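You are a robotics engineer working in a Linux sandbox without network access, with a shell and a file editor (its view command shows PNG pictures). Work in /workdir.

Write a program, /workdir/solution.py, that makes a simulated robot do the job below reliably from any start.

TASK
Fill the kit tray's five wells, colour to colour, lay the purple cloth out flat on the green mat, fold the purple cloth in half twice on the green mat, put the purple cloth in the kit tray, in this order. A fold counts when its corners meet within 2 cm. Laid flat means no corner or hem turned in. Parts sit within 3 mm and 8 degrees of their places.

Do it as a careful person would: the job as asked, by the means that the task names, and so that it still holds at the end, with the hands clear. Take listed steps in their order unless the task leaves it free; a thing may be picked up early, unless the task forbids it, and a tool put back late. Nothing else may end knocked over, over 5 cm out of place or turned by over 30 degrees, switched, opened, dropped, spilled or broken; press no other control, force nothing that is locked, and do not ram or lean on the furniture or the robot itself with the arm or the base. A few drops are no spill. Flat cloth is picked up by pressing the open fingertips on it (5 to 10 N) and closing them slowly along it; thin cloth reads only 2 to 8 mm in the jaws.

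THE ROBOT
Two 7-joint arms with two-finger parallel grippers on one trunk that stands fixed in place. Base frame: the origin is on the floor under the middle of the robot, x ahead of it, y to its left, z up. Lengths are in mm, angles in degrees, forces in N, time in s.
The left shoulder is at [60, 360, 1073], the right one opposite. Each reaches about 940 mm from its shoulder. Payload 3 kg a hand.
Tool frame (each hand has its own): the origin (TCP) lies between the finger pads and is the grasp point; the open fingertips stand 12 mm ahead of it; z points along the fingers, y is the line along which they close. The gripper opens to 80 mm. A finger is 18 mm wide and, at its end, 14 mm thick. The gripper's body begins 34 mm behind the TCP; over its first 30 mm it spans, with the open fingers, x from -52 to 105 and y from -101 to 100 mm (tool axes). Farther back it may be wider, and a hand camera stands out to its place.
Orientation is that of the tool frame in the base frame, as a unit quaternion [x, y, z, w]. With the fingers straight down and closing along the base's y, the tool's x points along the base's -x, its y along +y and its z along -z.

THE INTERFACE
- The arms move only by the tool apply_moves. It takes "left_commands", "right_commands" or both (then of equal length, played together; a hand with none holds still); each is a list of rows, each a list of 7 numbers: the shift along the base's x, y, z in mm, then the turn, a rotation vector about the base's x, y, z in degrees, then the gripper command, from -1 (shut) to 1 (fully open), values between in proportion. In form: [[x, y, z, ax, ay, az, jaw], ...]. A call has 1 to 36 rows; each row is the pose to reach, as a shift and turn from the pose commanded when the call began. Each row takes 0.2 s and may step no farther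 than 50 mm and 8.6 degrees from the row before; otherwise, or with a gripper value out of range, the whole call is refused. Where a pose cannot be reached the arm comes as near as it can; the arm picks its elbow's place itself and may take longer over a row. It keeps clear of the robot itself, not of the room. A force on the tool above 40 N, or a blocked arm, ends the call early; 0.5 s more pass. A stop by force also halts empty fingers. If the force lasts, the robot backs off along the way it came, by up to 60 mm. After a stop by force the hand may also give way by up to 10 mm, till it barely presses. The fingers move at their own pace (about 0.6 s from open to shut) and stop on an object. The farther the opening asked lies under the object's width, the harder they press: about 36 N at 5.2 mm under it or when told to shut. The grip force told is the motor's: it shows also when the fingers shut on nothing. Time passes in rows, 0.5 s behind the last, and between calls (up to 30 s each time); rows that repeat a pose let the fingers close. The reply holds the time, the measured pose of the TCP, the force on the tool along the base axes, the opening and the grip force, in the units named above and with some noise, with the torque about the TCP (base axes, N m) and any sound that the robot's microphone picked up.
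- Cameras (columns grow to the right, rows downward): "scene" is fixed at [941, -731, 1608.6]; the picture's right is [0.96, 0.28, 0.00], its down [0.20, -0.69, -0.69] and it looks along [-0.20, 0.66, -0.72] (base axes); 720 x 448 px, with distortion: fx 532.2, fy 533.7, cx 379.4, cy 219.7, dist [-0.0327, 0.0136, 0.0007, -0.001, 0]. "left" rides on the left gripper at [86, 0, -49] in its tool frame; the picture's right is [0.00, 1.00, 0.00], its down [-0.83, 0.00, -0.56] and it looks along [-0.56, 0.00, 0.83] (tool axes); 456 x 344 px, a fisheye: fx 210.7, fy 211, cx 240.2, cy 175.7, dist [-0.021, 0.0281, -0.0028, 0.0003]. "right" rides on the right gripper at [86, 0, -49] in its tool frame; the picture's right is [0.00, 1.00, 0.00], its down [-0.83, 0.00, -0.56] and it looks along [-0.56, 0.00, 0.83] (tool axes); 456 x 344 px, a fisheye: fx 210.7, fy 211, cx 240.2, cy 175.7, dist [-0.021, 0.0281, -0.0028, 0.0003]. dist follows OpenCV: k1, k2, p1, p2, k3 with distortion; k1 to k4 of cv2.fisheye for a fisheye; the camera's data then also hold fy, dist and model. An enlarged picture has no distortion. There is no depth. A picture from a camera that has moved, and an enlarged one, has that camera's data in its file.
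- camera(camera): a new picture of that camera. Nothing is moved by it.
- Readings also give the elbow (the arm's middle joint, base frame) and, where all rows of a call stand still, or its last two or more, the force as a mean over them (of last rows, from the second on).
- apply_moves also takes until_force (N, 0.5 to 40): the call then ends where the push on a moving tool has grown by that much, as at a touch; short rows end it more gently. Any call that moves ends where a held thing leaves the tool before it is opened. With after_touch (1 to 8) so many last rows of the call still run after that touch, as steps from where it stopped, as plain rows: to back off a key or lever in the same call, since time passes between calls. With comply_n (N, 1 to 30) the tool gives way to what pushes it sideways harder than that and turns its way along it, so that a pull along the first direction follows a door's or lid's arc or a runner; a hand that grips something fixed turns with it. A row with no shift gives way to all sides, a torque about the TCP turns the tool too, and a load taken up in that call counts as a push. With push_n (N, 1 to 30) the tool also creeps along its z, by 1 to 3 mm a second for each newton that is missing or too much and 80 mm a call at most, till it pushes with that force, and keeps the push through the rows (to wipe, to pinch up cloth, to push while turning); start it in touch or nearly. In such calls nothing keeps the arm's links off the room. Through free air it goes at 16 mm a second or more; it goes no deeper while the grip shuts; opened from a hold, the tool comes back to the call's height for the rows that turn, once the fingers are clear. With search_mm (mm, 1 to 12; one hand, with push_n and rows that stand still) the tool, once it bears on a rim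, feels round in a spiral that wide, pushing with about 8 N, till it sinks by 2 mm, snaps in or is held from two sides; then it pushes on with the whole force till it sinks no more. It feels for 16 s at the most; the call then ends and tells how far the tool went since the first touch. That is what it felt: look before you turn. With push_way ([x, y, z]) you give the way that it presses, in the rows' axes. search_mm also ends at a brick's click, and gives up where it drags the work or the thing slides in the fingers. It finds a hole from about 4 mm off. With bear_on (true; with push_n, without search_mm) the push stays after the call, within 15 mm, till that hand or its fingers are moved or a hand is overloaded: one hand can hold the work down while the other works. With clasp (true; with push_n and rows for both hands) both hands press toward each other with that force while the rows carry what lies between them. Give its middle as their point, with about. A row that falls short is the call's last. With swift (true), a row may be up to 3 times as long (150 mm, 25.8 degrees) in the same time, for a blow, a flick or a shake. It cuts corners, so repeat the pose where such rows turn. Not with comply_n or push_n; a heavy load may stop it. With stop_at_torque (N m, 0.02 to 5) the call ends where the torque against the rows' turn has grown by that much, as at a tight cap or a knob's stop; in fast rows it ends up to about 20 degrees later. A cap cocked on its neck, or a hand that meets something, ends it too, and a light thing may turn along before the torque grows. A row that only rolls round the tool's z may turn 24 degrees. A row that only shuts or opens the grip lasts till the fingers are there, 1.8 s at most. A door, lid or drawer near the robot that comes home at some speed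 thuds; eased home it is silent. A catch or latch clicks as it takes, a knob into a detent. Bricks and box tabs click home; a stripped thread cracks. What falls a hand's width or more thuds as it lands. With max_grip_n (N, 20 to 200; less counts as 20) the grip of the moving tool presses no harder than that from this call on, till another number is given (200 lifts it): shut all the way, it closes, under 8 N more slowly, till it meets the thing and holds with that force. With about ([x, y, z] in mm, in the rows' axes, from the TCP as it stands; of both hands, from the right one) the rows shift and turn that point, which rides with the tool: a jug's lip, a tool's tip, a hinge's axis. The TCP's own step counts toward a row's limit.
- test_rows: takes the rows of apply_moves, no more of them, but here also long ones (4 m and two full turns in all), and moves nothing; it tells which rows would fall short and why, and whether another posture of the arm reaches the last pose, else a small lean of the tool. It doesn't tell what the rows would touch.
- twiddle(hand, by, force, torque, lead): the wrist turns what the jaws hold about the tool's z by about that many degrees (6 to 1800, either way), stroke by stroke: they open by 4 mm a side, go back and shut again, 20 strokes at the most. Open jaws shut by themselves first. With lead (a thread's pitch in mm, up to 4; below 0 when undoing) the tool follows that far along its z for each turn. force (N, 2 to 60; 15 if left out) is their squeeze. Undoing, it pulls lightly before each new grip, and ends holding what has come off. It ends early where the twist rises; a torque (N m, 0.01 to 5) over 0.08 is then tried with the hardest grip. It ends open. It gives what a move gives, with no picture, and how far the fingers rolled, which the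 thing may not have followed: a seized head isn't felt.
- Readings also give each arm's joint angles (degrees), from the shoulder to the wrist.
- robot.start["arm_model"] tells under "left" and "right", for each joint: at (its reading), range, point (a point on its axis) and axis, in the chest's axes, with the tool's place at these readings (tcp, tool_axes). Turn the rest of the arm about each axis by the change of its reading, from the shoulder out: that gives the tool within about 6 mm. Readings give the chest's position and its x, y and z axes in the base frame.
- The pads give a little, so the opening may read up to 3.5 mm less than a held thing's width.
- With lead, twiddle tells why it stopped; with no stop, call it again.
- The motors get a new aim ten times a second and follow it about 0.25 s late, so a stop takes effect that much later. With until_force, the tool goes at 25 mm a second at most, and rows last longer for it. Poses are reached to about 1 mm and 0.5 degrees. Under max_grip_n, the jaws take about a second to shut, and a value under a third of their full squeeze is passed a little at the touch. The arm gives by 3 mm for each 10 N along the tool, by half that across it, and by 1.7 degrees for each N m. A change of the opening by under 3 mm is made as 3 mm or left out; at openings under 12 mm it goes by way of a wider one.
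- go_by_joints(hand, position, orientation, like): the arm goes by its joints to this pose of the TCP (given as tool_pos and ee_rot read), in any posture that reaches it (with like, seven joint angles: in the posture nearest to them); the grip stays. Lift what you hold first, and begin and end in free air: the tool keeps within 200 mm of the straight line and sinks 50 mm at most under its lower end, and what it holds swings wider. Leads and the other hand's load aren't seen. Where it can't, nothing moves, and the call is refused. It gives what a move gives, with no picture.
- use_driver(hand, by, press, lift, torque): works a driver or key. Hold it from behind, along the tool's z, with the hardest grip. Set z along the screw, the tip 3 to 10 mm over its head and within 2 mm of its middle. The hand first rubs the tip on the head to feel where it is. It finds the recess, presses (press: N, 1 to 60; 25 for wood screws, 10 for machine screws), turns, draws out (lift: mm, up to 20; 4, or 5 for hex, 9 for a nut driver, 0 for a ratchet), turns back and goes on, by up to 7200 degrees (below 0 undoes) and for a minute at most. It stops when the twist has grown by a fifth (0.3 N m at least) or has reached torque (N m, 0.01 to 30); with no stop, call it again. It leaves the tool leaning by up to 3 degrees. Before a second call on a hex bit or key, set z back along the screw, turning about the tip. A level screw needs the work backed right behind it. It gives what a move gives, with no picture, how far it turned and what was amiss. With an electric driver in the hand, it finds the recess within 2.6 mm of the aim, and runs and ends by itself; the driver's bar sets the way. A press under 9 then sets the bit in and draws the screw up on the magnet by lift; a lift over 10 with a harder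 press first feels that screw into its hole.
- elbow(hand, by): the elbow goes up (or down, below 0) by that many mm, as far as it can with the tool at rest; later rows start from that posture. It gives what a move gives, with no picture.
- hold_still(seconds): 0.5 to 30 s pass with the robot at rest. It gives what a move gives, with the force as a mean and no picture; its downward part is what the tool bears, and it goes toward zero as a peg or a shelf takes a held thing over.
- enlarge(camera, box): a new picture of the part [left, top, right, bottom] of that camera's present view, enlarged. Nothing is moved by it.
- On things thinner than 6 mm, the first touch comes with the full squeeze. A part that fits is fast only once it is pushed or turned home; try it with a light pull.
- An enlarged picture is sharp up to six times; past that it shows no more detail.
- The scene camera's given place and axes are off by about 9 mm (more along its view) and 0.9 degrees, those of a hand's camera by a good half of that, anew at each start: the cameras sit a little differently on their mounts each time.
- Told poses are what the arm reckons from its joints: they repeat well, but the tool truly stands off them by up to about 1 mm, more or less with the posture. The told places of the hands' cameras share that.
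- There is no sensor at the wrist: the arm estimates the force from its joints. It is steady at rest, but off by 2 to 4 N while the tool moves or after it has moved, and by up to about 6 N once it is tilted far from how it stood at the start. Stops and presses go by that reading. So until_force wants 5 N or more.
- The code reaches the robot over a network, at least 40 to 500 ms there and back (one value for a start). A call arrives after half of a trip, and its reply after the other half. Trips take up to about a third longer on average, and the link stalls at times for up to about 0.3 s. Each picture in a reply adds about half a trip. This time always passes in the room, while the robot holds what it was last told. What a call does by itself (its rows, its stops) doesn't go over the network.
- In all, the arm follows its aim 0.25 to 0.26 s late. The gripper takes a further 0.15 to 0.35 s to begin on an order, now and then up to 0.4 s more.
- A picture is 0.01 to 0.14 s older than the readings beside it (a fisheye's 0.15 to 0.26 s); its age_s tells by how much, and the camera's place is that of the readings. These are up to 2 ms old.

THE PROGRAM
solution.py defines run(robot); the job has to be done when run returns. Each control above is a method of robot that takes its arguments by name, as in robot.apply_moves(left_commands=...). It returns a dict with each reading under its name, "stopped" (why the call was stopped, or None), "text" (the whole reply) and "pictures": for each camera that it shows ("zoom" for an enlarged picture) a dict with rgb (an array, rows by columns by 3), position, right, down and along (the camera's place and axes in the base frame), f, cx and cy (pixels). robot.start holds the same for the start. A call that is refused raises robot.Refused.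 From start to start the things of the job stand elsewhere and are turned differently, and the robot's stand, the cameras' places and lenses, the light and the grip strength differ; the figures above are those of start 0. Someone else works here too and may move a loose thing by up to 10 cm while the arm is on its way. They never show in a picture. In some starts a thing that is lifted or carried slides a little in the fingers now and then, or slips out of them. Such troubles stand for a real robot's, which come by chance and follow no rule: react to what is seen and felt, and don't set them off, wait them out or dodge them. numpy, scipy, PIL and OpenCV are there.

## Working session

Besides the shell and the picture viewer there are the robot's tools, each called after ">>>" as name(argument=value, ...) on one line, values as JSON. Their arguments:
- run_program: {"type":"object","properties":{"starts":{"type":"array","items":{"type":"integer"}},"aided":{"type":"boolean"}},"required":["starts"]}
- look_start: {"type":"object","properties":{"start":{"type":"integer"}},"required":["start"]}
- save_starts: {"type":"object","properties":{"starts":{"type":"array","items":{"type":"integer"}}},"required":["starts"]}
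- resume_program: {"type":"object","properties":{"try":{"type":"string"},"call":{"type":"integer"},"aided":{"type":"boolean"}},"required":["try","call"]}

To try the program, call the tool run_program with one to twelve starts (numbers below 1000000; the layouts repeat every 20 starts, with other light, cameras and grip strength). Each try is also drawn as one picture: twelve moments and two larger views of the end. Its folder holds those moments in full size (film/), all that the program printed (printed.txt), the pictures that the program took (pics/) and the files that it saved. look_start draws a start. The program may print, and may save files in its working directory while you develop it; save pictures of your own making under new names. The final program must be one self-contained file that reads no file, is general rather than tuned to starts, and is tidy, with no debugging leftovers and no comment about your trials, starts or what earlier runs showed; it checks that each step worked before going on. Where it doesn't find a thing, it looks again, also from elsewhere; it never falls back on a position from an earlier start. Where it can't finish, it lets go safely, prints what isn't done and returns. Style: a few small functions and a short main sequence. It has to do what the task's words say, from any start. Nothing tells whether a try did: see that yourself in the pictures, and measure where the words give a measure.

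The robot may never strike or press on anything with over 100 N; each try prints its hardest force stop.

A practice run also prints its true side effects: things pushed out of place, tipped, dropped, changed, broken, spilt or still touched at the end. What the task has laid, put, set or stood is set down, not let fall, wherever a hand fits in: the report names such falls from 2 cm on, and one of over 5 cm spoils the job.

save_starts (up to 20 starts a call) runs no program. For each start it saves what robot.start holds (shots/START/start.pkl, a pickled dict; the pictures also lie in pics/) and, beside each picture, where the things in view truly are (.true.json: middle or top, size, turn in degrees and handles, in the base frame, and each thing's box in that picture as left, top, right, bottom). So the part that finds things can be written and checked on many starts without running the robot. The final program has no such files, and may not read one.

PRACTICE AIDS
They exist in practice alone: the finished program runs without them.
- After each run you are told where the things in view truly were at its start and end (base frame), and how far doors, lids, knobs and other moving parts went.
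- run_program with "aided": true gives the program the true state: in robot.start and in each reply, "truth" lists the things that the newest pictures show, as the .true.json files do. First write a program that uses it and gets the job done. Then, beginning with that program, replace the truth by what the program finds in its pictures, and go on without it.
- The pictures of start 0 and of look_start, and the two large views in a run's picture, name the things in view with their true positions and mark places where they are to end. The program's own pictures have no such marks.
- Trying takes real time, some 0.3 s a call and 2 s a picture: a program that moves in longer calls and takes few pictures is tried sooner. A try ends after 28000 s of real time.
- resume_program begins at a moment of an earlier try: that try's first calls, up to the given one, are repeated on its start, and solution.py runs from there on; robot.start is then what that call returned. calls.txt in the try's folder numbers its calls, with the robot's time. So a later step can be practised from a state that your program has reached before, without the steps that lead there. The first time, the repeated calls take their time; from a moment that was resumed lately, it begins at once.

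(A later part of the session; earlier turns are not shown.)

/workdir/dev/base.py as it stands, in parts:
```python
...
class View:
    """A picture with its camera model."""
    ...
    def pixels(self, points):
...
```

>>> run_program(starts=[20,22,24,26,27,30,33,35,36,38,39,45], aided=true)

```text
start 20: the program ran to its end; ended at 17 s after 10 calls; force stops 0; side effects: none; picture: runs/005_start20/film.png
truly, at the start (base frame, mm): air bulb middle [661.0, -312.0, 784.0], turned -93.0 degrees; pocket spray middle [574.0, -82.0, 790.0], turned -85.0 degrees; gel pot middle [602.0, -9.0, 763.0], turned -107.0 degrees; key brush middle [567.0, -243.0, 781.0], turned -90.0 degrees; lens pen middle [606.0, -135.0, 773.0], turned -105.0 degrees; purple cloth middle [796.0, -354.0, 760.0], its own corners [[742.0, -428.0, 742.0], [810.0, -381.0, 741.0], [921.0, -359.0, 741.0], [690.0, -273.0, 741.0]], 31% lying open; green mat top [885.0, 360.0, 740.0], turned -90.0 degrees; kit tray top [745.0, -110.0, 744.0], turned -90.0 degrees; portable drive middle [660.0, -510.0, 748.0], turned -86.0 degrees; flat mailing box left front ear middle [643.0, -601.0, 741.0], turned to -0.0 degrees (shut 90.0, open 0.0); usb hub middle [800.0, -510.0, 749.0], turned -95.0 degrees; flat mailing box left side middle [740.0, -601.0, 741.0], turned to 0.0 degrees (shut 90.0, open 0.0); flat mailing box inner wall middle [594.0, -725.0, 741.0], turned to 0.0 degrees (shut 90.0, open 0.0); flat mailing box wall top middle [620.0, -725.0, 741.0], turned to -0.0 degrees (shut 90.0, open 0.0); flat mailing box left back ear middle [834.0, -601.0, 741.0], turned to 0.0 degrees (shut 90.0, open 0.0); flat mailing box front wall middle [646.0, -725.0, 741.0], turned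 to -0.0 degrees (shut 90.0, open 0.0)
truly, at the end (base frame, mm): air bulb middle [661.0, -312.0, 784.0], turned -93.0 degrees; pocket spray middle [574.0, -82.0, 790.0], turned -85.0 degrees; gel pot middle [602.0, -9.0, 763.0], turned -107.0 degrees; key brush middle [567.0, -243.0, 781.0], turned -90.0 degrees; lens pen middle [606.0, -135.0, 773.0], turned -105.0 degrees; purple cloth middle [796.0, -354.0, 760.0], its own corners [[742.0, -428.0, 742.0], [810.0, -381.0, 741.0], [921.0, -359.0, 741.0], [690.0, -273.0, 741.0]], 31% lying open; green mat top [885.0, 360.0, 740.0], turned -90.0 degrees; kit tray top [745.0, -110.0, 744.0], turned -90.0 degrees; kit tray middle [776.0, -110.0, 753.0], turned -90.0 degrees; blue t-shirt middle [804.0, 554.0, 786.0], its own corners (two of the hem, then the upper outer ends) [[902.0, 510.0, 742.0], [870.0, 529.0, 741.0], [901.0, 593.0, 770.0], [900.0, 579.0, 744.0]], the middle of its top edge [745.0, 575.0, 819.0], 12% lying open
truly, parts that move: flat mailing box left front ear turns from 90 (shut) to 0 (open) degrees: -0 at the start, -0 to -0 on the way, -0 at the end; flat mailing box left side turns from 90 (shut) to 0 (open) degrees: 0 at the start, 0 to 0 on the way, 0 at the end; flat mailing box inner wall turns from 90 (shut) to 0 (open) degrees: 0 at the start, 0 to 0 on the way, 0 at the end; flat mailing box wall top turns from 90 (shut) to 0 (open) degrees: -0 at the start, -0 to -0 on the way, -0 at the end; flat mailing box left back ear turns from 90 (shut) to 0 (open) degrees: 0 at the start, 0 to 0 on the way, 0 at the end; flat mailing box front wall turns from 90 (shut) to 0 (open) degrees: -0 at the start, -0 to -0 on the way, -0 at the end
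t=6.6 (5s) l:[560, 330, 1060, -10, 34, 180, 80]->[559.6, 329.9, 1059.8] F[0.0, -1.0, 0.1] w80.1 r:[590, -170, 1020, 10, 34, -180, 80]->[590.2, -169.4, 1019.8] F[-1.7, -1.5, 0.9] w80.1  
t=9.9 (3s) r:[780, -150, 900, 55, 25, -180, 80]->[780.3, -150.1, 900.3] F[-1.1, -0.2, 3.3] w80.1  
t=14.1 (3s) r:[790, -60, 870, -20, 45, -180, 80]->[790.0, -60.4, 870.4] F[-1.8, -1.8, 1.8] w80.1  
t=16.7 (2s) r:[617, -24, 880, -45, 33, -180, 80]->[616.4, -24.1, 879.1] F[-0.9, -0.8, 0.4] w80.1

start 22: the program ran to its end; ended at 16 s after 10 calls; force stops 0; side effects: none; picture: runs/005_start22/film.png
truly, at the start (base frame, mm): air bulb middle [630.0, -276.0, 784.0], turned -98.0 degrees; pocket spray middle [615.0, -91.0, 790.0], turned -91.0 degrees; gel pot middle [592.0, -15.0, 763.0], turned -98.0 degrees; key brush middle [597.0, -188.0, 781.0], turned -81.0 degrees; lens pen middle [597.0, -139.0, 773.0], turned -86.0 degrees; purple cloth middle [796.0, -354.0, 760.0], its own corners [[742.0, -428.0, 742.0], [810.0, -381.0, 741.0], [921.0, -359.0, 741.0], [690.0, -273.0, 741.0]], 31% lying open; green mat top [885.0, 360.0, 740.0], turned -90.0 degrees; kit tray top [745.0, -110.0, 744.0], turned -90.0 degrees; portable drive middle [660.0, -510.0, 748.0], turned -86.0 degrees
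truly, at the end (base frame, mm): air bulb middle [630.0, -276.0, 784.0], turned -98.0 degrees; pocket spray middle [615.0, -91.0, 790.0], turned -91.0 degrees; gel pot middle [592.0, -15.0, 763.0], turned -98.0 degrees; key brush middle [597.0, -188.0, 781.0], turned -81.0 degrees; lens pen middle [597.0, -139.0, 773.0], turned -86.0 degrees; purple cloth middle [796.0, -354.0, 760.0], its own corners [[742.0, -428.0, 742.0], [810.0, -381.0, 741.0], [921.0, -359.0, 741.0], [690.0, -273.0, 741.0]], 31% lying open; green mat top [885.0, 360.0, 740.0], turned -90.0 degrees; kit tray top [745.0, -110.0, 744.0], turned -90.0 degrees; kit tray middle [776.0, -110.0, 753.0], turned -90.0 degrees; blue t-shirt middle [804.0, 554.0, 786.0], its own corners (two of the hem, then the upper outer ends) [[902.0, 510.0, 742.0], [870.0, 529.0, 741.0], [901.0, 593.0, 770.0], [900.0, 579.0, 744.0]], the middle of its top edge [745.0, 575.0, 819.0], 12% lying open
t=6.6 (5s) l:[560, 330, 1060, -10, 34, 180, 80]->[560.3, 330.2, 1059.6] F[0.1, 2.0, -1.0] w79.9 r:[590, -170, 1020, 10, 34, -180, 80]->[590.0, -170.0, 1019.7] F[-0.3, 0.0, -0.1] w79.9  
t=9.6 (2s) r:[780, -150, 900, 55, 25, -180, 80]->[780.2, -149.7, 899.7] F[-1.2, 0.4, 0.7] w79.9  
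t=13.7 (3s) r:[790, -60, 870, -20, 45, -180, 80]->[789.7, -60.3, 870.9] F[0.2, 0.4, -0.3] w79.9  
t=16.2 (2s) r:[607, -30, 880, -45, 33, -180, 80]->[606.9, -29.7, 879.7] F[0.7, -1.3, 0.4] w79.9

start 24: the program ran to its end; ended at 20 s after 10 calls; force stops 0; side effects: none; picture: runs/005_start24/film.png
truly, at the start (base frame, mm): air bulb middle [663.0, -319.0, 784.0], turned -71.0 degrees; pocket spray middle [563.0, -87.0, 790.0], turned -85.0 degrees; gel pot middle [584.0, -21.0, 763.0], turned -94.0 degrees; key brush middle [626.0, -258.0, 781.0], turned -90.0 degrees; lens pen middle [568.0, -185.0, 773.0], turned -84.0 degrees; purple cloth middle [796.0, -354.0, 760.0], its own corners [[742.0, -428.0, 742.0], [810.0, -381.0, 741.0], [921.0, -359.0, 741.0], [690.0, -273.0, 741.0]], 31% lying open; green mat top [885.0, 360.0, 740.0], turned -90.0 degrees; kit tray top [745.0, -110.0, 744.0], turned -90.0 degrees; portable drive middle [660.0, -510.0, 748.0], turned -86.0 degrees; flat mailing box left front ear middle [643.0, -601.0, 741.0], turned to -0.0 degrees (shut 90.0, open 0.0); kit tray middle [776.0, -110.0, 753.0], turned -90.0 degrees; usb hub middle [800.0, -510.0, 749.0], turned -95.0 degrees
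truly, at the end (base frame, mm): air bulb middle [663.0, -319.0, 784.0], turned -71.0 degrees; pocket spray middle [563.0, -87.0, 790.0], turned -85.0 degrees; gel pot middle [584.0, -21.0, 763.0], turned -94.0 degrees; key brush middle [626.0, -258.0, 781.0], turned -90.0 degrees; lens pen middle [568.0, -185.0, 773.0], turned -84.0 degrees; purple cloth middle [796.0, -354.0, 760.0], its own corners [[742.0, -428.0, 742.0], [810.0, -381.0, 741.0], [921.0, -359.0, 741.0], [690.0, -273.0, 741.0]], 31% lying open; green mat top [885.0, 360.0, 740.0], turned -90.0 degrees; kit tray top [745.0, -110.0, 744.0], turned -90.0 degrees; kit tray middle [776.0, -110.0, 753.0], turned -90.0 degrees; blue t-shirt middle [804.0, 554.0, 786.0], its own corners (two of the hem, then the upper outer ends) [[902.0, 510.0, 742.0], [870.0, 529.0, 741.0], [901.0, 593.0, 770.0], [900.0, 579.0, 744.0]], the middle of its top edge [745.0, 575.0, 819.0], 12% lying open
truly, parts that move: flat mailing box left front ear turns from 90 (shut) to 0 (open) degrees: -0 at the start, -0 to -0 on the way, -0 at the end
t=6.7 (4s) l:[560, 330, 1060, -10, 34, 180, 80]->[559.8, 330.2, 1059.4] F[-1.9, -3.0, 1.3] w80.1 r:[590, -170, 1020, 10, 34, -180, 80]->[589.9, -169.5, 1020.1] F[0.7, -2.0, 0.3] w80.1  
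t=11.2 (2s) r:[780, -150, 900, 55, 25, -180, 80]->[780.1, -150.6, 900.3] F[-1.6, -0.3, 2.1] w80.1  
t=16.0 (3s) r:[790, -60, 870, -20, 45, -180, 80]->[790.4, -59.4, 869.6] F[1.3, -3.6, 0.2] w80.1  
t=19.1 (2s) r:[599, -36, 880, -45, 33, -180, 80]->[598.4, -35.8, 880.4] F[2.5, -1.9, -0.8] w80.1

start 26: the program ran to its end; ended at 17 s after 10 calls; force stops 0; side effects: none; picture: runs/005_start26/film.png
truly, at the start (base frame, mm): air bulb middle [610.0, -271.0, 784.0], turned -67.0 degrees; pocket spray middle [577.0, -91.0, 790.0], turned -83.0 degrees; gel pot middle [579.0, -19.0, 763.0], turned -101.0 degrees; key brush middle [600.0, -198.0, 781.0], turned -118.0 degrees; lens pen middle [566.0, -155.0, 773.0], turned -78.0 degrees; purple cloth middle [796.0, -354.0, 760.0], its own corners [[742.0, -428.0, 742.0], [810.0, -381.0, 741.0], [921.0, -359.0, 741.0], [690.0, -273.0, 741.0]], 31% lying open; green mat top [885.0, 360.0, 740.0], turned -90.0 degrees; kit tray top [745.0, -110.0, 744.0], turned -90.0 degrees; portable drive middle [660.0, -510.0, 748.0], turned -86.0 degrees; flat mailing box left front ear middle [643.0, -601.0, 741.0], turned to -0.0 degrees (shut 90.0, open 0.0); usb hub middle [800.0, -510.0, 749.0], turned -95.0 degrees; kit tray middle [776.0, -110.0, 753.0], turned -90.0 degrees
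truly, at the end (base frame, mm): air bulb middle [610.0, -271.0, 784.0], turned -67.0 degrees; pocket spray middle [577.0, -91.0, 790.0], turned -83.0 degrees; gel pot middle [579.0, -19.0, 763.0], turned -101.0 degrees; key brush middle [600.0, -198.0, 781.0], turned -118.0 degrees; lens pen middle [566.0, -155.0, 773.0], turned -78.0 degrees; purple cloth middle [796.0, -354.0, 760.0], its own corners [[742.0, -428.0, 742.0], [810.0, -381.0, 741.0], [921.0, -359.0, 741.0], [690.0, -273.0, 741.0]], 31% lying open; green mat top [885.0, 360.0, 740.0], turned -90.0 degrees; kit tray top [745.0, -110.0, 744.0], turned -90.0 degrees; kit tray middle [776.0, -110.0, 753.0], turned -90.0 degrees; blue t-shirt middle [804.0, 554.0, 786.0], its own corners (two of the hem, then the upper outer ends) [[902.0, 510.0, 742.0], [870.0, 529.0, 741.0], [901.0, 593.0, 770.0], [900.0, 579.0, 744.0]], the middle of its top edge [745.0, 575.0, 819.0], 12% lying open
truly, parts that move: flat mailing box left front ear turns from 90 (shut) to 0 (open) degrees: -0 at the start, -0 to -0 on the way, -0 at the end
t=6.6 (4s) l:[560, 330, 1060, -10, 34, 180, 80]->[559.5, 330.3, 1060.2] F[0.5, -1.2, 0.4] w80.0 r:[590, -170, 1020, 10, 34, -180, 80]->[589.9, -169.8, 1020.1] F[0.2, -0.7, 0.3] w80.0  
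t=9.9 (2s) r:[780, -150, 900, 55, 25, -180, 80]->[780.2, -150.6, 900.3] F[0.8, -0.8, 0.6] w80.0  
t=14.2 (3s) r:[790, -60, 870, -20, 45, -180, 80]->[789.3, -59.2, 869.7] F[1.8, 0.0, 0.2] w80.0  
t=16.8 (2s) r:[594, -34, 880, -45, 33, -180, 80]->[594.1, -34.8, 880.1] F[1.6, 0.1, 0.5] w80.0

start 27: the program ran to its end; ended at 19 s after 10 calls; force stops 0; side effects: none; picture: runs/005_start27/film.png
truly, at the start (base frame, mm): air bulb middle [597.0, -273.0, 784.0], turned -99.0 degrees; pocket spray middle [588.0, -97.0, 790.0], turned -66.0 degrees; gel pot middle [576.0, -15.0, 763.0], turned -82.0 degrees; key brush middle [603.0, -195.0, 781.0], turned -91.0 degrees; lens pen middle [620.0, -144.0, 773.0], turned -66.0 degrees; purple cloth middle [796.0, -354.0, 760.0], its own corners [[742.0, -428.0, 742.0], [810.0, -380.0, 741.0], [921.0, -359.0, 741.0], [690.0, -272.0, 741.0]], 31% lying open; green mat top [885.0, 360.0, 740.0], turned -90.0 degrees; kit tray top [745.0, -110.0, 744.0], turned -90.0 degrees; portable drive middle [660.0, -510.0, 748.0], turned -86.0 degrees; flat mailing box left front ear middle [644.0, -601.0, 741.0], turned to -0.0 degrees (shut 90.0, open 0.0); usb hub middle [800.0, -510.0, 749.0], turned -95.0 degrees; kit tray middle [776.0, -110.0, 753.0], turned -90.0 degrees
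truly, at the end (base frame, mm): air bulb middle [597.0, -273.0, 784.0], turned -99.0 degrees; pocket spray middle [588.0, -97.0, 790.0], turned -66.0 degrees; gel pot middle [576.0, -15.0, 763.0], turned -82.0 degrees; key brush middle [603.0, -195.0, 781.0], turned -91.0 degrees; lens pen middle [620.0, -144.0, 773.0], turned -66.0 degrees; purple cloth middle [796.0, -354.0, 760.0], its own corners [[742.0, -428.0, 742.0], [810.0, -380.0, 741.0], [921.0, -359.0, 741.0], [690.0, -272.0, 741.0]], 31% lying open; green mat top [885.0, 360.0, 740.0], turned -90.0 degrees; kit tray top [745.0, -110.0, 744.0], turned -90.0 degrees; kit tray middle [776.0, -110.0, 753.0], turned -90.0 degrees; blue t-shirt middle [804.0, 554.0, 786.0], its own corners (two of the hem, then the upper outer ends) [[902.0, 511.0, 742.0], [870.0, 530.0, 741.0], [900.0, 594.0, 770.0], [900.0, 579.0, 744.0]], the middle of its top edge [745.0, 576.0, 819.0], 12% lying open
truly, parts that move: flat mailing box left front ear turns from 90 (shut) to 0 (open) degrees: -0 at the start, -0 to -0 on the way, -0 at the end
t=6.7 (5s) l:[560, 330, 1060, -10, 34, 180, 80]->[559.8, 330.0, 1060.1] F[0.5, -3.7, -1.2] w80.0 r:[590, -170, 1020, 10, 34, -180, 80]->[590.0, -170.0, 1019.4] F[0.1, -0.3, -1.8] w80.0  
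t=10.9 (2s) r:[780, -150, 900, 55, 25, -180, 80]->[780.3, -150.0, 900.4] F[-0.1, -0.6, -1.2] w80.0  
t=15.5 (3s) r:[790, -60, 870, -20, 45, -180, 80]->[789.3, -59.5, 870.1] F[1.6, 0.8, -1.5] w80.0  
t=18.5 (2s) r:[591, -30, 880, -45, 33, -180, 80]->[590.9, -30.1, 880.0] F[0.7, 0.3, -2.3] w80.0

start 30: the program ran to its end; ended at 19 s after 10 calls; force stops 0; side effects: none; picture: runs/005_start30/film.png
truly, at the start (base frame, mm): air bulb middle [619.0, -269.0, 784.0], turned -98.0 degrees; pocket spray middle [614.0, -86.0, 790.0], turned -94.0 degrees; gel pot middle [582.0, -10.0, 763.0], turned -92.0 degrees; key brush middle [572.0, -185.0, 781.0], turned -103.0 degrees; lens pen middle [597.0, -129.0, 773.0], turned -89.0 degrees; purple cloth middle [796.0, -354.0, 760.0], its own corners [[742.0, -428.0, 742.0], [810.0, -380.0, 741.0], [921.0, -359.0, 741.0], [690.0, -272.0, 741.0]], 31% lying open; green mat top [885.0, 360.0, 740.0], turned -90.0 degrees; kit tray top [745.0, -110.0, 744.0], turned -90.0 degrees; portable drive middle [660.0, -510.0, 748.0], turned -86.0 degrees; kit tray middle [776.0, -110.0, 753.0], turned -90.0 degrees; flat mailing box left front ear middle [644.0, -601.0, 741.0], turned to -0.0 degrees (shut 90.0, open 0.0); usb hub middle [800.0, -510.0, 749.0], turned -95.0 degrees; flat mailing box left side middle [740.0, -601.0, 741.0], turned to 0.0 degrees (shut 90.0, open 0.0)
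truly, at the end (base frame, mm): air bulb middle [619.0, -269.0, 784.0], turned -98.0 degrees; pocket spray middle [614.0, -86.0, 790.0], turned -94.0 degrees; gel pot middle [582.0, -10.0, 763.0], turned -92.0 degrees; key brush middle [572.0, -185.0, 781.0], turned -103.0 degrees; lens pen middle [597.0, -129.0, 773.0], turned -89.0 degrees; purple cloth middle [796.0, -354.0, 760.0], its own corners [[742.0, -428.0, 742.0], [810.0, -380.0, 741.0], [921.0, -359.0, 741.0], [690.0, -272.0, 741.0]], 31% lying open; green mat top [885.0, 360.0, 740.0], turned -90.0 degrees; kit tray top [745.0, -110.0, 744.0], turned -90.0 degrees; kit tray middle [776.0, -110.0, 753.0], turned -90.0 degrees; blue t-shirt middle [804.0, 554.0, 786.0], its own corners (two of the hem, then the upper outer ends) [[902.0, 511.0, 742.0], [870.0, 530.0, 741.0], [900.0, 594.0, 770.0], [900.0, 579.0, 744.0]], the middle of its top edge [745.0, 576.0, 819.0], 12% lying open
truly, parts that move: flat mailing box left front ear turns from 90 (shut) to 0 (open) degrees: -0 at the start, -0 to -0 on the way, -0 at the end; flat mailing box left side turns from 90 (shut) to 0 (open) degrees: 0 at the start, 0 to 0 on the way, 0 at the end
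t=6.7 (5s) l:[560, 330, 1060, -10, 34, 180, 80]->[559.6, 330.5, 1060.2] F[-3.2, 1.5, -1.6] w80.0 r:[590, -170, 1020, 10, 34, -180, 80]->[589.9, -169.9, 1019.9] F[0.4, 2.4, -1.3] w80.0  
t=11.0 (2s) r:[780, -150, 900, 55, 25, -180, 80]->[779.9, -150.7, 899.9] F[-0.8, 2.5, 1.0] w80.0  
t=15.6 (3s) r:[790, -60, 870, -20, 45, -180, 80]->[790.5, -59.9, 870.3] F[-0.4, 2.9, 0.8] w80.0  
t=18.6 (2s) r:[597, -25, 880, -45, 33, -180, 80]->[596.9, -24.3, 879.8] F[-0.3, 3.8, -0.5] w80.0

start 33: the program ran to its end; ended at 19 s after 10 calls; force stops 0; side effects: none; picture: runs/005_start33/film.png
truly, at the start (base frame, mm): air bulb middle [583.0, -305.0, 784.0], turned -77.0 degrees; pocket spray middle [588.0, -94.0, 790.0], turned -74.0 degrees; gel pot middle [602.0, -28.0, 763.0], turned -67.0 degrees; key brush middle [654.0, -276.0, 781.0], turned -64.0 degrees; lens pen middle [580.0, -195.0, 773.0], turned -111.0 degrees; purple cloth middle [796.0, -354.0, 760.0], its own corners [[742.0, -428.0, 742.0], [810.0, -380.0, 741.0], [921.0, -359.0, 741.0], [690.0, -272.0, 741.0]], 31% lying open; green mat top [885.0, 360.0, 740.0], turned -90.0 degrees; kit tray top [745.0, -110.0, 744.0], turned -90.0 degrees; portable drive middle [660.0, -510.0, 748.0], turned -86.0 degrees; flat mailing box left front ear middle [644.0, -601.0, 741.0], turned to -0.0 degrees (shut 90.0, open 0.0); usb hub middle [800.0, -510.0, 749.0], turned -95.0 degrees; flat mailing box left side middle [740.0, -601.0, 741.0], turned to 0.0 degrees (shut 90.0, open 0.0)
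truly, at the end (base frame, mm): air bulb middle [583.0, -305.0, 784.0], turned -77.0 degrees; pocket spray middle [588.0, -94.0, 790.0], turned -74.0 degrees; gel pot middle [602.0, -28.0, 763.0], turned -67.0 degrees; key brush middle [654.0, -276.0, 781.0], turned -64.0 degrees; lens pen middle [580.0, -195.0, 773.0], turned -111.0 degrees; purple cloth middle [796.0, -354.0, 760.0], its own corners [[742.0, -428.0, 742.0], [810.0, -380.0, 741.0], [921.0, -359.0, 741.0], [690.0, -272.0, 741.0]], 31% lying open; green mat top [885.0, 360.0, 740.0], turned -90.0 degrees; kit tray top [745.0, -110.0, 744.0], turned -90.0 degrees; kit tray middle [776.0, -110.0, 753.0], turned -90.0 degrees; blue t-shirt middle [804.0, 554.0, 786.0], its own corners (two of the hem, then the upper outer ends) [[902.0, 511.0, 742.0], [870.0, 530.0, 741.0], [900.0, 594.0, 770.0], [900.0, 579.0, 744.0]], the middle of its top edge [745.0, 576.0, 819.0], 12% lying open
truly, parts that move: flat mailing box left front ear turns from 90 (shut) to 0 (open) degrees: -0 at the start, -0 to -0 on the way, -0 at the end; flat mailing box left side turns from 90 (shut) to 0 (open) degrees: 0 at the start, 0 to 0 on the way, 0 at the end
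t=6.7 (5s) l:[560, 330, 1060, -10, 34, 180, 80]->[560.1, 329.8, 1060.1] F[-1.2, 1.7, -0.2] w80.0 r:[590, -170, 1020, 10, 34, -180, 80]->[590.0, -170.2, 1020.2] F[-1.3, 0.4, 1.9] w80.0  
t=11.2 (2s) r:[780, -150, 900, 55, 25, -180, 80]->[780.5, -150.7, 899.7] F[-0.5, -0.3, 2.2] w80.0  
t=15.8 (3s) r:[790, -60, 870, -20, 45, -180, 80]->[789.4, -59.2, 870.8] F[0.8, 0.3, 2.2] w80.0  
t=18.9 (2s) r:[617, -43, 880, -45, 33, -180, 80]->[617.0, -43.3, 879.3] F[-0.9, 0.4, 0.2] w80.0

start 35: the program ran to its end; ended at 19 s after 10 calls; force stops 0; side effects: none; picture: runs/005_start35/film.png
truly, at the start (base frame, mm): air bulb middle [613.0, -313.0, 784.0], turned -124.0 degrees; pocket spray middle [578.0, -88.0, 790.0], turned -73.0 degrees; gel pot middle [597.0, -16.0, 763.0], turned -96.0 degrees; key brush middle [614.0, -216.0, 781.0], turned -77.0 degrees; lens pen middle [589.0, -159.0, 773.0], turned -70.0 degrees; purple cloth middle [796.0, -354.0, 760.0], its own corners [[742.0, -428.0, 742.0], [810.0, -381.0, 741.0], [921.0, -359.0, 741.0], [690.0, -273.0, 741.0]], 31% lying open; green mat top [885.0, 360.0, 740.0], turned -90.0 degrees; kit tray top [745.0, -110.0, 744.0], turned -90.0 degrees; portable drive middle [660.0, -510.0, 748.0], turned -86.0 degrees; kit tray middle [776.0, -110.0, 753.0], turned -90.0 degrees
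truly, at the end (base frame, mm): air bulb middle [613.0, -313.0, 784.0], turned -124.0 degrees; pocket spray middle [578.0, -88.0, 790.0], turned -73.0 degrees; gel pot middle [597.0, -16.0, 763.0], turned -96.0 degrees; key brush middle [614.0, -216.0, 781.0], turned -77.0 degrees; lens pen middle [589.0, -159.0, 773.0], turned -70.0 degrees; purple cloth middle [796.0, -354.0, 760.0], its own corners [[742.0, -428.0, 742.0], [810.0, -381.0, 741.0], [921.0, -359.0, 741.0], [690.0, -273.0, 741.0]], 31% lying open; green mat top [885.0, 360.0, 740.0], turned -90.0 degrees; kit tray top [745.0, -110.0, 744.0], turned -90.0 degrees; kit tray middle [776.0, -110.0, 753.0], turned -90.0 degrees; blue t-shirt middle [804.0, 554.0, 786.0], its own corners (two of the hem, then the upper outer ends) [[902.0, 510.0, 742.0], [870.0, 529.0, 741.0], [901.0, 593.0, 770.0], [900.0, 579.0, 744.0]], the middle of its top edge [745.0, 575.0, 819.0], 12% lying open
t=6.7 (4s) l:[560, 330, 1060, -10, 34, 180, 80]->[559.7, 330.7, 1060.5] F[-0.5, -0.9, 1.7] w79.9 r:[590, -170, 1020, 10, 34, -180, 80]->[590.0, -169.9, 1020.0] F[-3.5, -1.4, 0.0] w79.9  
t=10.9 (2s) r:[780, -150, 900, 55, 25, -180, 80]->[780.2, -149.8, 900.4] F[-0.6, 1.7, -0.2] w79.9  
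t=15.5 (3s) r:[790, -60, 870, -20, 45, -180, 80]->[789.9, -59.2, 869.5] F[-3.0, 0.1, 0.6] w79.9  
t=18.5 (2s) r:[612, -31, 880, -45, 33, -180, 80]->[611.9, -31.3, 880.3] F[-2.3, 1.0, 0.8] w79.9

start 36: the program ran to its end; ended at 20 s after 10 calls; force stops 0; side effects: none; picture: runs/005_start36/film.png
truly, at the start (base frame, mm): air bulb middle [671.0, -316.0, 784.0], turned -86.0 degrees; pocket spray middle [566.0, -100.0, 790.0], turned -84.0 degrees; gel pot middle [599.0, 0.0, 763.0], turned -67.0 degrees; key brush middle [586.0, -217.0, 781.0], turned -84.0 degrees; lens pen middle [613.0, -56.0, 773.0], turned -98.0 degrees; purple cloth middle [796.0, -354.0, 760.0], its own corners [[742.0, -428.0, 742.0], [810.0, -381.0, 741.0], [921.0, -359.0, 741.0], [690.0, -273.0, 741.0]], 31% lying open; green mat top [885.0, 360.0, 740.0], turned -90.0 degrees; kit tray top [745.0, -110.0, 744.0], turned -90.0 degrees; portable drive middle [660.0, -510.0, 748.0], turned -86.0 degrees
truly, at the end (base frame, mm): air bulb middle [671.0, -316.0, 784.0], turned -86.0 degrees; pocket spray middle [566.0, -100.0, 790.0], turned -84.0 degrees; gel pot middle [599.0, 0.0, 763.0], turned -67.0 degrees; key brush middle [586.0, -217.0, 781.0], turned -84.0 degrees; lens pen middle [613.0, -56.0, 773.0], turned -98.0 degrees; purple cloth middle [796.0, -354.0, 760.0], its own corners [[742.0, -428.0, 742.0], [810.0, -381.0, 741.0], [921.0, -359.0, 741.0], [690.0, -273.0, 741.0]], 31% lying open; green mat top [885.0, 360.0, 740.0], turned -90.0 degrees; kit tray top [745.0, -110.0, 744.0], turned -90.0 degrees; kit tray middle [776.0, -110.0, 753.0], turned -90.0 degrees; blue t-shirt middle [804.0, 554.0, 786.0], its own corners (two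 of the hem, then the upper outer ends) [[902.0, 510.0, 742.0], [870.0, 529.0, 741.0], [901.0, 593.0, 770.0], [900.0, 579.0, 744.0]], the middle of its top edge [745.0, 575.0, 819.0], 12% lying open
t=6.7 (4s) l:[560, 330, 1060, -10, 34, 180, 80]->[560.1, 330.2, 1060.3] F[2.2, -1.3, -1.0] w79.9 r:[590, -170, 1020, 10, 34, -180, 80]->[589.6, -169.7, 1020.0] F[-0.1, 1.5, 1.9] w79.9  
t=11.4 (2s) r:[780, -150, 900, 55, 25, -180, 80]->[781.3, -150.3, 900.6] F[-2.0, 1.7, -1.3] w79.9  
t=16.2 (3s) r:[790, -60, 870, -20, 45, -180, 80]->[789.3, -59.5, 869.2] F[-0.3, 2.5, 2.5] w79.9  
t=19.4 (2s) r:[614, -15, 880, -45, 33, -180, 80]->[613.7, -15.0, 880.6] F[0.0, 1.6, 1.0] w79.9

start 38: the program ran to its end; ended at 18 s after 10 calls; force stops 0; side effects: none; picture: runs/005_start38/film.png
truly, at the start (base frame, mm): air bulb middle [630.0, -334.0, 784.0], turned -60.0 degrees; pocket spray middle [602.0, -94.0, 790.0], turned -92.0 degrees; gel pot middle [586.0, -2.0, 763.0], turned -92.0 degrees; key brush middle [602.0, -198.0, 781.0], turned -60.0 degrees; lens pen middle [561.0, -94.0, 773.0], turned -77.0 degrees; purple cloth middle [796.0, -354.0, 760.0], its own corners [[742.0, -428.0, 742.0], [810.0, -381.0, 741.0], [921.0, -359.0, 741.0], [690.0, -273.0, 741.0]], 31% lying open; green mat top [885.0, 360.0, 740.0], turned -90.0 degrees; kit tray top [745.0, -110.0, 744.0], turned -90.0 degrees; portable drive middle [660.0, -510.0, 748.0], turned -86.0 degrees; kit tray middle [776.0, -110.0, 753.0], turned -90.0 degrees
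truly, at the end (base frame, mm): air bulb middle [630.0, -334.0, 784.0], turned -60.0 degrees; pocket spray middle [602.0, -94.0, 790.0], turned -92.0 degrees; gel pot middle [586.0, -2.0, 763.0], turned -92.0 degrees; key brush middle [602.0, -198.0, 781.0], turned -60.0 degrees; lens pen middle [561.0, -94.0, 773.0], turned -77.0 degrees; purple cloth middle [796.0, -354.0, 760.0], its own corners [[742.0, -428.0, 742.0], [810.0, -381.0, 741.0], [921.0, -359.0, 741.0], [690.0, -273.0, 741.0]], 31% lying open; green mat top [885.0, 360.0, 740.0], turned -90.0 degrees; kit tray top [745.0, -110.0, 744.0], turned -90.0 degrees; kit tray middle [776.0, -110.0, 753.0], turned -90.0 degrees; blue t-shirt middle [804.0, 554.0, 786.0], its own corners (two of the hem, then the upper outer ends) [[902.0, 510.0, 742.0], [870.0, 529.0, 741.0], [901.0, 593.0, 770.0], [900.0, 579.0, 744.0]], the middle of its top edge [745.0, 575.0, 819.0], 12% lying open
t=6.6 (4s) l:[560, 330, 1060, -10, 34, 180, 80]->[560.2, 330.2, 1060.1] F[-1.9, -1.5, -1.4] w80.0 r:[590, -170, 1020, 10, 34, -180, 80]->[590.0, -169.7, 1019.3] F[2.7, 2.2, 1.3] w80.0  
t=10.2 (2s) r:[780, -150, 900, 55, 25, -180, 80]->[780.0, -150.3, 900.8] F[1.0, -0.1, 0.7] w80.0  
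t=14.5 (3s) r:[790, -60, 870, -20, 45, -180, 80]->[789.9, -60.0, 869.8] F[2.5, 3.1, -0.7] w80.0  
t=17.2 (2s) r:[601, -17, 880, -45, 33, -180, 80]->[601.1, -16.3, 880.2] F[1.2, 2.8, -0.9] w80.0

start 39: the program ran to its end; ended at 17 s after 10 calls; force stops 0; side effects: none; picture: runs/005_start39/film.png
truly, at the start (base frame, mm): air bulb middle [591.0, -311.0, 784.0], turned -89.0 degrees; pocket spray middle [568.0, -89.0, 790.0], turned -96.0 degrees; gel pot middle [580.0, -29.0, 763.0], turned -102.0 degrees; key brush middle [664.0, -248.0, 781.0], turned -66.0 degrees; lens pen middle [574.0, -150.0, 773.0], turned -55.0 degrees; purple cloth middle [796.0, -354.0, 760.0], its own corners [[742.0, -428.0, 742.0], [810.0, -380.0, 741.0], [921.0, -359.0, 741.0], [690.0, -272.0, 741.0]], 31% lying open; green mat top [885.0, 360.0, 740.0], turned -90.0 degrees; kit tray top [745.0, -110.0, 744.0], turned -90.0 degrees; portable drive middle [660.0, -510.0, 748.0], turned -86.0 degrees; flat mailing box left front ear middle [644.0, -601.0, 741.0], turned to -0.0 degrees (shut 90.0, open 0.0); usb hub middle [800.0, -510.0, 749.0], turned -95.0 degrees; flat mailing box left side middle [740.0, -601.0, 741.0], turned to 0.0 degrees (shut 90.0, open 0.0)
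truly, at the end (base frame, mm): air bulb middle [591.0, -311.0, 784.0], turned -89.0 degrees; pocket spray middle [568.0, -89.0, 790.0], turned -96.0 degrees; gel pot middle [580.0, -29.0, 763.0], turned -102.0 degrees; key brush middle [664.0, -248.0, 781.0], turned -66.0 degrees; lens pen middle [574.0, -150.0, 773.0], turned -55.0 degrees; purple cloth middle [796.0, -354.0, 760.0], its own corners [[742.0, -428.0, 742.0], [810.0, -380.0, 741.0], [921.0, -359.0, 741.0], [690.0, -272.0, 741.0]], 31% lying open; green mat top [885.0, 360.0, 740.0], turned -90.0 degrees; kit tray top [745.0, -110.0, 744.0], turned -90.0 degrees; kit tray middle [776.0, -110.0, 753.0], turned -90.0 degrees; blue t-shirt middle [804.0, 554.0, 786.0], its own corners (two of the hem, then the upper outer ends) [[902.0, 511.0, 742.0], [870.0, 530.0, 741.0], [900.0, 594.0, 770.0], [900.0, 579.0, 744.0]], the middle of its top edge [745.0, 576.0, 819.0], 12% lying open
truly, parts that move: flat mailing box left front ear turns from 90 (shut) to 0 (open) degrees: -0 at the start, -0 to -0 on the way, -0 at the end; flat mailing box left side turns from 90 (shut) to 0 (open) degrees: 0 at the start, 0 to 0 on the way, 0 at the end
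t=6.6 (4s) l:[560, 330, 1060, -10, 34, 180, 80]->[560.3, 330.3, 1060.0] F[0.4, -2.0, 0.2] w79.9 r:[590, -170, 1020, 10, 34, -180, 80]->[589.7, -170.1, 1019.8] F[-1.3, -2.3, -1.4] w79.9  
t=10.0 (2s) r:[780, -150, 900, 55, 25, -180, 80]->[780.7, -149.4, 900.2] F[-0.1, -2.6, -0.1] w79.9  
t=14.2 (2s) r:[790, -60, 870, -20, 45, -180, 80]->[789.2, -60.1, 869.8] F[-2.4, -2.6, -1.6] w79.9  
t=16.9 (1s) r:[595, -44, 880, -45, 33, -180, 80]->[595.3, -44.2, 880.2] F[-1.6, -2.6, -1.1] w79.9

start 45: the program ran to its end; ended at 20 s after 10 calls; force stops 0; side effects: none; picture: runs/005_start45/film.png
truly, at the start (base frame, mm): air bulb middle [655.0, -312.0, 784.0], turned -97.0 degrees; pocket spray middle [604.0, -82.0, 790.0], turned -96.0 degrees; gel pot middle [591.0, -17.0, 763.0], turned -67.0 degrees; key brush middle [587.0, -189.0, 781.0], turned -67.0 degrees; lens pen middle [559.0, -141.0, 773.0], turned -87.0 degrees; purple cloth middle [796.0, -354.0, 760.0], its own corners [[742.0, -428.0, 742.0], [810.0, -380.0, 741.0], [921.0, -359.0, 741.0], [690.0, -272.0, 741.0]], 31% lying open; green mat top [885.0, 360.0, 740.0], turned -90.0 degrees; kit tray top [745.0, -110.0, 744.0], turned -90.0 degrees; portable drive middle [660.0, -510.0, 748.0], turned -86.0 degrees; kit tray middle [776.0, -110.0, 753.0], turned -90.0 degrees; flat mailing box left front ear middle [644.0, -601.0, 741.0], turned to -0.0 degrees (shut 90.0, open 0.0)
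truly, at the end (base frame, mm): air bulb middle [655.0, -312.0, 784.0], turned -97.0 degrees; pocket spray middle [604.0, -82.0, 790.0], turned -96.0 degrees; gel pot middle [591.0, -17.0, 763.0], turned -67.0 degrees; key brush middle [587.0, -189.0, 781.0], turned -67.0 degrees; lens pen middle [559.0, -141.0, 773.0], turned -87.0 degrees; purple cloth middle [796.0, -354.0, 760.0], its own corners [[742.0, -428.0, 742.0], [810.0, -380.0, 741.0], [921.0, -359.0, 741.0], [690.0, -272.0, 741.0]], 31% lying open; green mat top [885.0, 360.0, 740.0], turned -90.0 degrees; kit tray top [745.0, -110.0, 744.0], turned -90.0 degrees; kit tray middle [776.0, -110.0, 753.0], turned -90.0 degrees; blue t-shirt middle [804.0, 554.0, 786.0], its own corners (two of the hem, then the upper outer ends) [[902.0, 511.0, 742.0], [870.0, 530.0, 741.0], [900.0, 594.0, 770.0], [900.0, 579.0, 744.0]], the middle of its top edge [745.0, 576.0, 819.0], 12% lying open
truly, parts that move: flat mailing box left front ear turns from 90 (shut) to 0 (open) degrees: -0 at the start, -0 to -0 on the way, -0 at the end
t=6.7 (5s) l:[560, 330, 1060, -10, 34, 180, 80]->[559.8, 329.2, 1060.0] F[-2.0, -1.6, 2.6] w79.9 r:[590, -170, 1020, 10, 34, -180, 80]->[589.4, -169.5, 1019.3] F[-0.2, -0.6, -0.6] w79.9  
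t=11.2 (2s) r:[780, -150, 900, 55, 25, -180, 80]->[781.0, -150.8, 900.4] F[-1.4, -1.8, -0.3] w79.9  
t=15.9 (4s) r:[790, -60, 870, -20, 45, -180, 80]->[789.1, -58.9, 870.4] F[-0.4, -2.3, -1.3] w79.9  
t=19.0 (2s) r:[606, -32, 880, -45, 33, -180, 80]->[605.9, -33.2, 880.2] F[-0.7, -1.8, -0.9] w79.9
```

```bash
ls /workdir/runs
```

```text
002_start0
003_start8
004_start1
005_start20
005_start22
005_start24
005_start26
005_start27
005_start30
005_start33
005_start35
005_start36
005_start38
005_start39
005_start45
```

```bash
cd /workdir; cat > dev/col.py <<'E'
import sys; sys.path.insert(0,'dev')
from base import *
import pickle,glob
import matplotlib; matplotlib.use('Agg')
E
python3 -c "import matplotlib" ; cat > dev/col.py <<'E'
import sys; sys.path.insert(0,'dev')
from base import *
import pickle,glob
ims=[]
def hs(c):
    h=cv2.cvtColor(np.float32([[c]])/255,cv2.COLOR_RGB2HSV)[0,0]; return f"{h[0]:3.0f}/{h[1]:.2f}/{h[2]:.2f}"
for f in sorted(glob.glob('runs/005*/views.pkl')):
    out,T=pickle.load(open(f,'rb'))
    ims.append(cv2.resize(out['gel']['rgb'][...,::-1],(260,260),interpolation=cv2.INTER_AREA))
    ims.append(cv2.resize(out['parts']['rgb'][...,::-1],(260,260),interpolation=cv2.INTER_AREA))
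    v=View(out['over']); s=f[9:16]
    def col(p,v=v,r=1):
        u,w=np.round(v.pixels([p])[0]).astype(int); return np.median(v.rgb[w-r:w+r+1,u-r:u+r+1].reshape(-1,3),0)
    for n,p in [('tab',[600,-400,740]),('tray',[745,-110,744]),('mat',[700,100,740]),('cl',[770,-290,760])]: s+=f' {n} '+hs(col(p,r=4))
    c=T['gel pot']['centre']; s+=' gel '+hs(col([c[0],c[1],786],View(out['gel']),6))
    c=T['pocket spray']['centre']; s+=' spr '+hs(col([c[0],c[1],800]))
    c=T['air bulb']['centre']; s+=' bulb '+hs(col([c[0],c[1]+12,770]))
    s+=' hand '+hs(np.median(v.rgb[325:340,200:280].reshape(-1,3),0))
    print(s)
cv2.imwrite('dev/s.png',np.vstack([np.hstack(ims[i:i+6]) for i in range(0,24,6)]))
E
python3 dev/col.py
```

```text
start20 tab  39/0.23/0.52 tray 228/0.11/0.18 mat 144/0.32/0.44 cl 265/0.38/0.30 gel 132/0.39/0.40 spr 219/0.59/0.28 bulb  17/0.75/0.54 hand  42/0.09/0.46
start22 tab  39/0.30/0.63 tray  60/0.02/0.20 mat 128/0.29/0.52 cl 273/0.42/0.41 gel 119/0.35/0.51 spr 219/0.54/0.42 bulb  18/0.77/0.69 hand  40/0.19/0.57
start24 tab  44/0.17/0.62 tray 210/0.14/0.23 mat 149/0.34/0.53 cl 264/0.42/0.45 gel 136/0.39/0.56 spr 221/0.65/0.41 bulb  18/0.72/0.67 hand  90/0.03/0.57
start26 tab  41/0.23/0.53 tray 228/0.10/0.20 mat 142/0.32/0.49 cl 265/0.49/0.43 gel 130/0.34/0.55 spr 222/0.57/0.29 bulb  17/0.73/0.65 hand  45/0.09/0.51
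start27 tab  41/0.19/0.57 tray 218/0.15/0.21 mat 149/0.33/0.48 cl 262/0.49/0.48 gel 137/0.40/0.49 spr 223/0.63/0.31 bulb  17/0.76/0.50 hand  52/0.12/0.47
start30 tab  47/0.18/0.49 tray 225/0.16/0.20 mat 149/0.35/0.46 cl 260/0.46/0.31 gel 136/0.43/0.45 spr 222/0.58/0.28 bulb  17/0.78/0.45 hand  44/0.21/0.57
start33 tab  41/0.25/0.61 tray 210/0.08/0.21 mat 140/0.32/0.50 cl 265/0.46/0.49 gel 131/0.41/0.41 spr 220/0.62/0.45 bulb  18/0.76/0.55 hand  42/0.28/0.55
start35 tab  41/0.21/0.64 tray 216/0.09/0.22 mat 142/0.32/0.53 cl 265/0.48/0.50 gel 132/0.41/0.47 spr 218/0.57/0.36 bulb  17/0.74/0.61 hand  40/0.23/0.69
start36 tab  36/0.27/0.57 tray 300/0.02/0.17 mat 138/0.30/0.44 cl 274/0.40/0.35 gel 126/0.40/0.36 spr 220/0.52/0.25 bulb  17/0.77/0.55 hand  36/0.29/0.60
start38 tab  39/0.29/0.77 tray  30/0.03/0.25 mat 128/0.29/0.62 cl 273/0.42/0.40 gel 121/0.40/0.49 spr 217/0.49/0.39 bulb  17/0.79/0.58 hand  39/0.31/0.84
start39 tab  41/0.26/0.62 tray 240/0.04/0.20 mat 136/0.31/0.50 cl 268/0.46/0.47 gel 127/0.37/0.49 spr 222/0.55/0.31 bulb  18/0.79/0.58 hand  42/0.28/0.64
start45 tab  48/0.26/0.61 tray 180/0.06/0.19 mat 134/0.33/0.49 cl 267/0.43/0.42 gel 127/0.41/0.42 spr 215/0.56/0.36 bulb  17/0.77/0.56 hand  46/0.29/0.65Traceback (most recent call last):
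  File "<string>", line 1, in <module>
    import matplotlib
ModuleNotFoundError: No module named 'matplotlib'
```

View /workdir/dev/s.png

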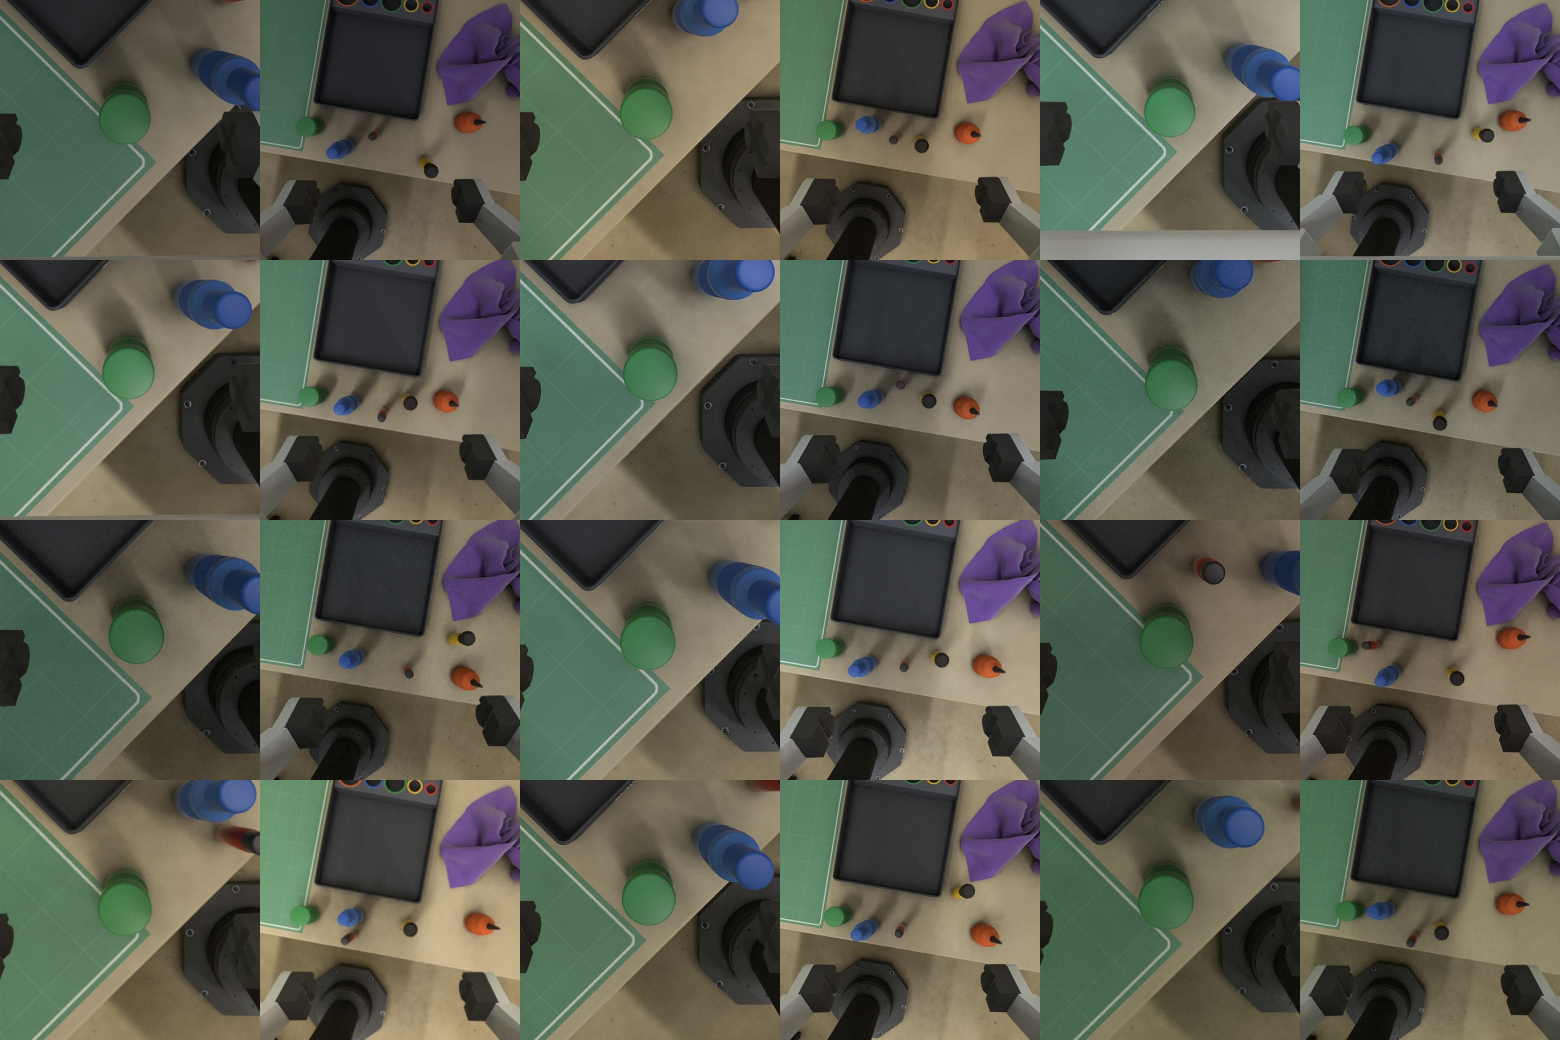

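```bash
cd /workdir; cat > dev/col2.py <<'E'
import sys; sys.path.insert(0,'dev')
from base import *
import pickle,glob
np.set_printoptions(precision=2,suppress=True,linewidth=200)
for f in sorted(glob.glob('runs/005*/views.pkl')):
    out,T=pickle.load(open(f,'rb')); s=f[9:16]
    for pic in [out['over'],out['parts'],*out['rings'],out['gel'],out['left']]:
        im=cv2.GaussianBlur(pic['rgb'].astype(np.float32)/255,(0,0),1.2); h=cv2.cvtColor(im,cv2.COLOR_RGB2HSV)
        m=(h[...,0]>105)&(h[...,0]<175)&(h[...,1]>0.18)&(h[...,2]>.15)
        l=np.log(im[m][:,[0,2]]/im[m][:,[1]])
        s+=f' {np.median(l,0)}'
        if pic is out['gel']: s+=f' iqr{np.percentile(l,75,axis=0)-np.percentile(l,25,axis=0)}'
    v=View(out['gel']); im=cv2.GaussianBlur(v.rgb.astype(np.float32)/255,(0,0),2); c=T['gel pot']['centre']
    u,w=np.round(v.pixels([c[0],c[1],786])[0]).astype(int); p=im[w-20:w+20,u-20:u+20].reshape(-1,3); l=np.log(p[:,[0,2]]/p[:,[1]])
    print(s,'gel',np.median(l,0),l.max(0))
E
python3 dev/col2.py
```

```text
start20 [-0.38 -0.22] [-0.38 -0.21] [-0.38 -0.21] [-0.36 -0.22] [-0.35 -0.2 ] iqr[0.02 0.02] [-0.38 -0.21] gel [-0.52 -0.39] [-0.39 -0.3 ]
start22 [-0.34 -0.3 ] [-0.34 -0.29] [-0.34 -0.29] [-0.32 -0.3 ] [-0.31 -0.28] iqr[0.02 0.02] [-0.35 -0.29] gel [-0.43 -0.43] [-0.27 -0.35]
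start24 [-0.41 -0.21] [-0.41 -0.2 ] [-0.41 -0.2 ] [-0.39 -0.2 ] [-0.39 -0.19] iqr[0.02 0.01] [-0.36 -0.22] gel [-0.51 -0.34] [-0.23 -0.26]
start26 [-0.38 -0.23] [-0.38 -0.22] [-0.38 -0.22] [-0.35 -0.22] [-0.35 -0.21] iqr[0.03 0.01] [-0.37 -0.23] gel [-0.44 -0.34] [-0.31 -0.25]
start27 [-0.4  -0.19] [-0.4  -0.18] [-0.4  -0.19] [-0.38 -0.19] [-0.38 -0.17] iqr[0.02 0.01] [-0.41 -0.18] gel [-0.52 -0.34] [-0.4  -0.25]
start30 [-0.43 -0.21] [-0.43 -0.2 ] [-0.43 -0.2 ] [-0.41 -0.21] [-0.4  -0.19] iqr[0.03 0.03] [-0.43 -0.19] gel [-0.58 -0.39] [-0.44 -0.28]
start33 [-0.39 -0.25] [-0.39 -0.24] [-0.39 -0.24] [-0.37 -0.24] [-0.37 -0.22] iqr[0.03 0.02] [-0.38 -0.22] gel [-0.53 -0.42] [-0.41 -0.31]
start35 [-0.38 -0.23] [-0.38 -0.22] [-0.39 -0.22] [-0.36 -0.22] [-0.36 -0.21] iqr[0.02 0.02] [-0.35 -0.25] gel [-0.53 -0.4 ] [-0.43 -0.32]
start36 [-0.35 -0.25] [-0.35 -0.24] [-0.35 -0.24] [-0.33 -0.24] [-0.33 -0.23] iqr[0.03 0.02] [-0.41 -0.19] gel [-0.52 -0.45] [-0.41 -0.36]
start38 [-0.34 -0.3 ] [-0.34 -0.29] [-0.35 -0.3 ] [-0.32 -0.29] [-0.33 -0.28] iqr[0.02 0.02] [-0.35 -0.29] gel [-0.52 -0.5 ] [-0.44 -0.44]
start39 [-0.37 -0.27] [-0.37 -0.26] [-0.37 -0.26] [-0.35 -0.27] [-0.35 -0.25] iqr[0.02 0.02] [-0.37 -0.25] gel [-0.48 -0.41] [-0.36 -0.32]
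start45 [-0.4  -0.29] [-0.4  -0.29] [-0.4  -0.28] [-0.37 -0.29] [-0.37 -0.28] iqr[0.03 0.02] [-0.38 -0.26] gel [-0.54 -0.47] [-0.42 -0.37]
```

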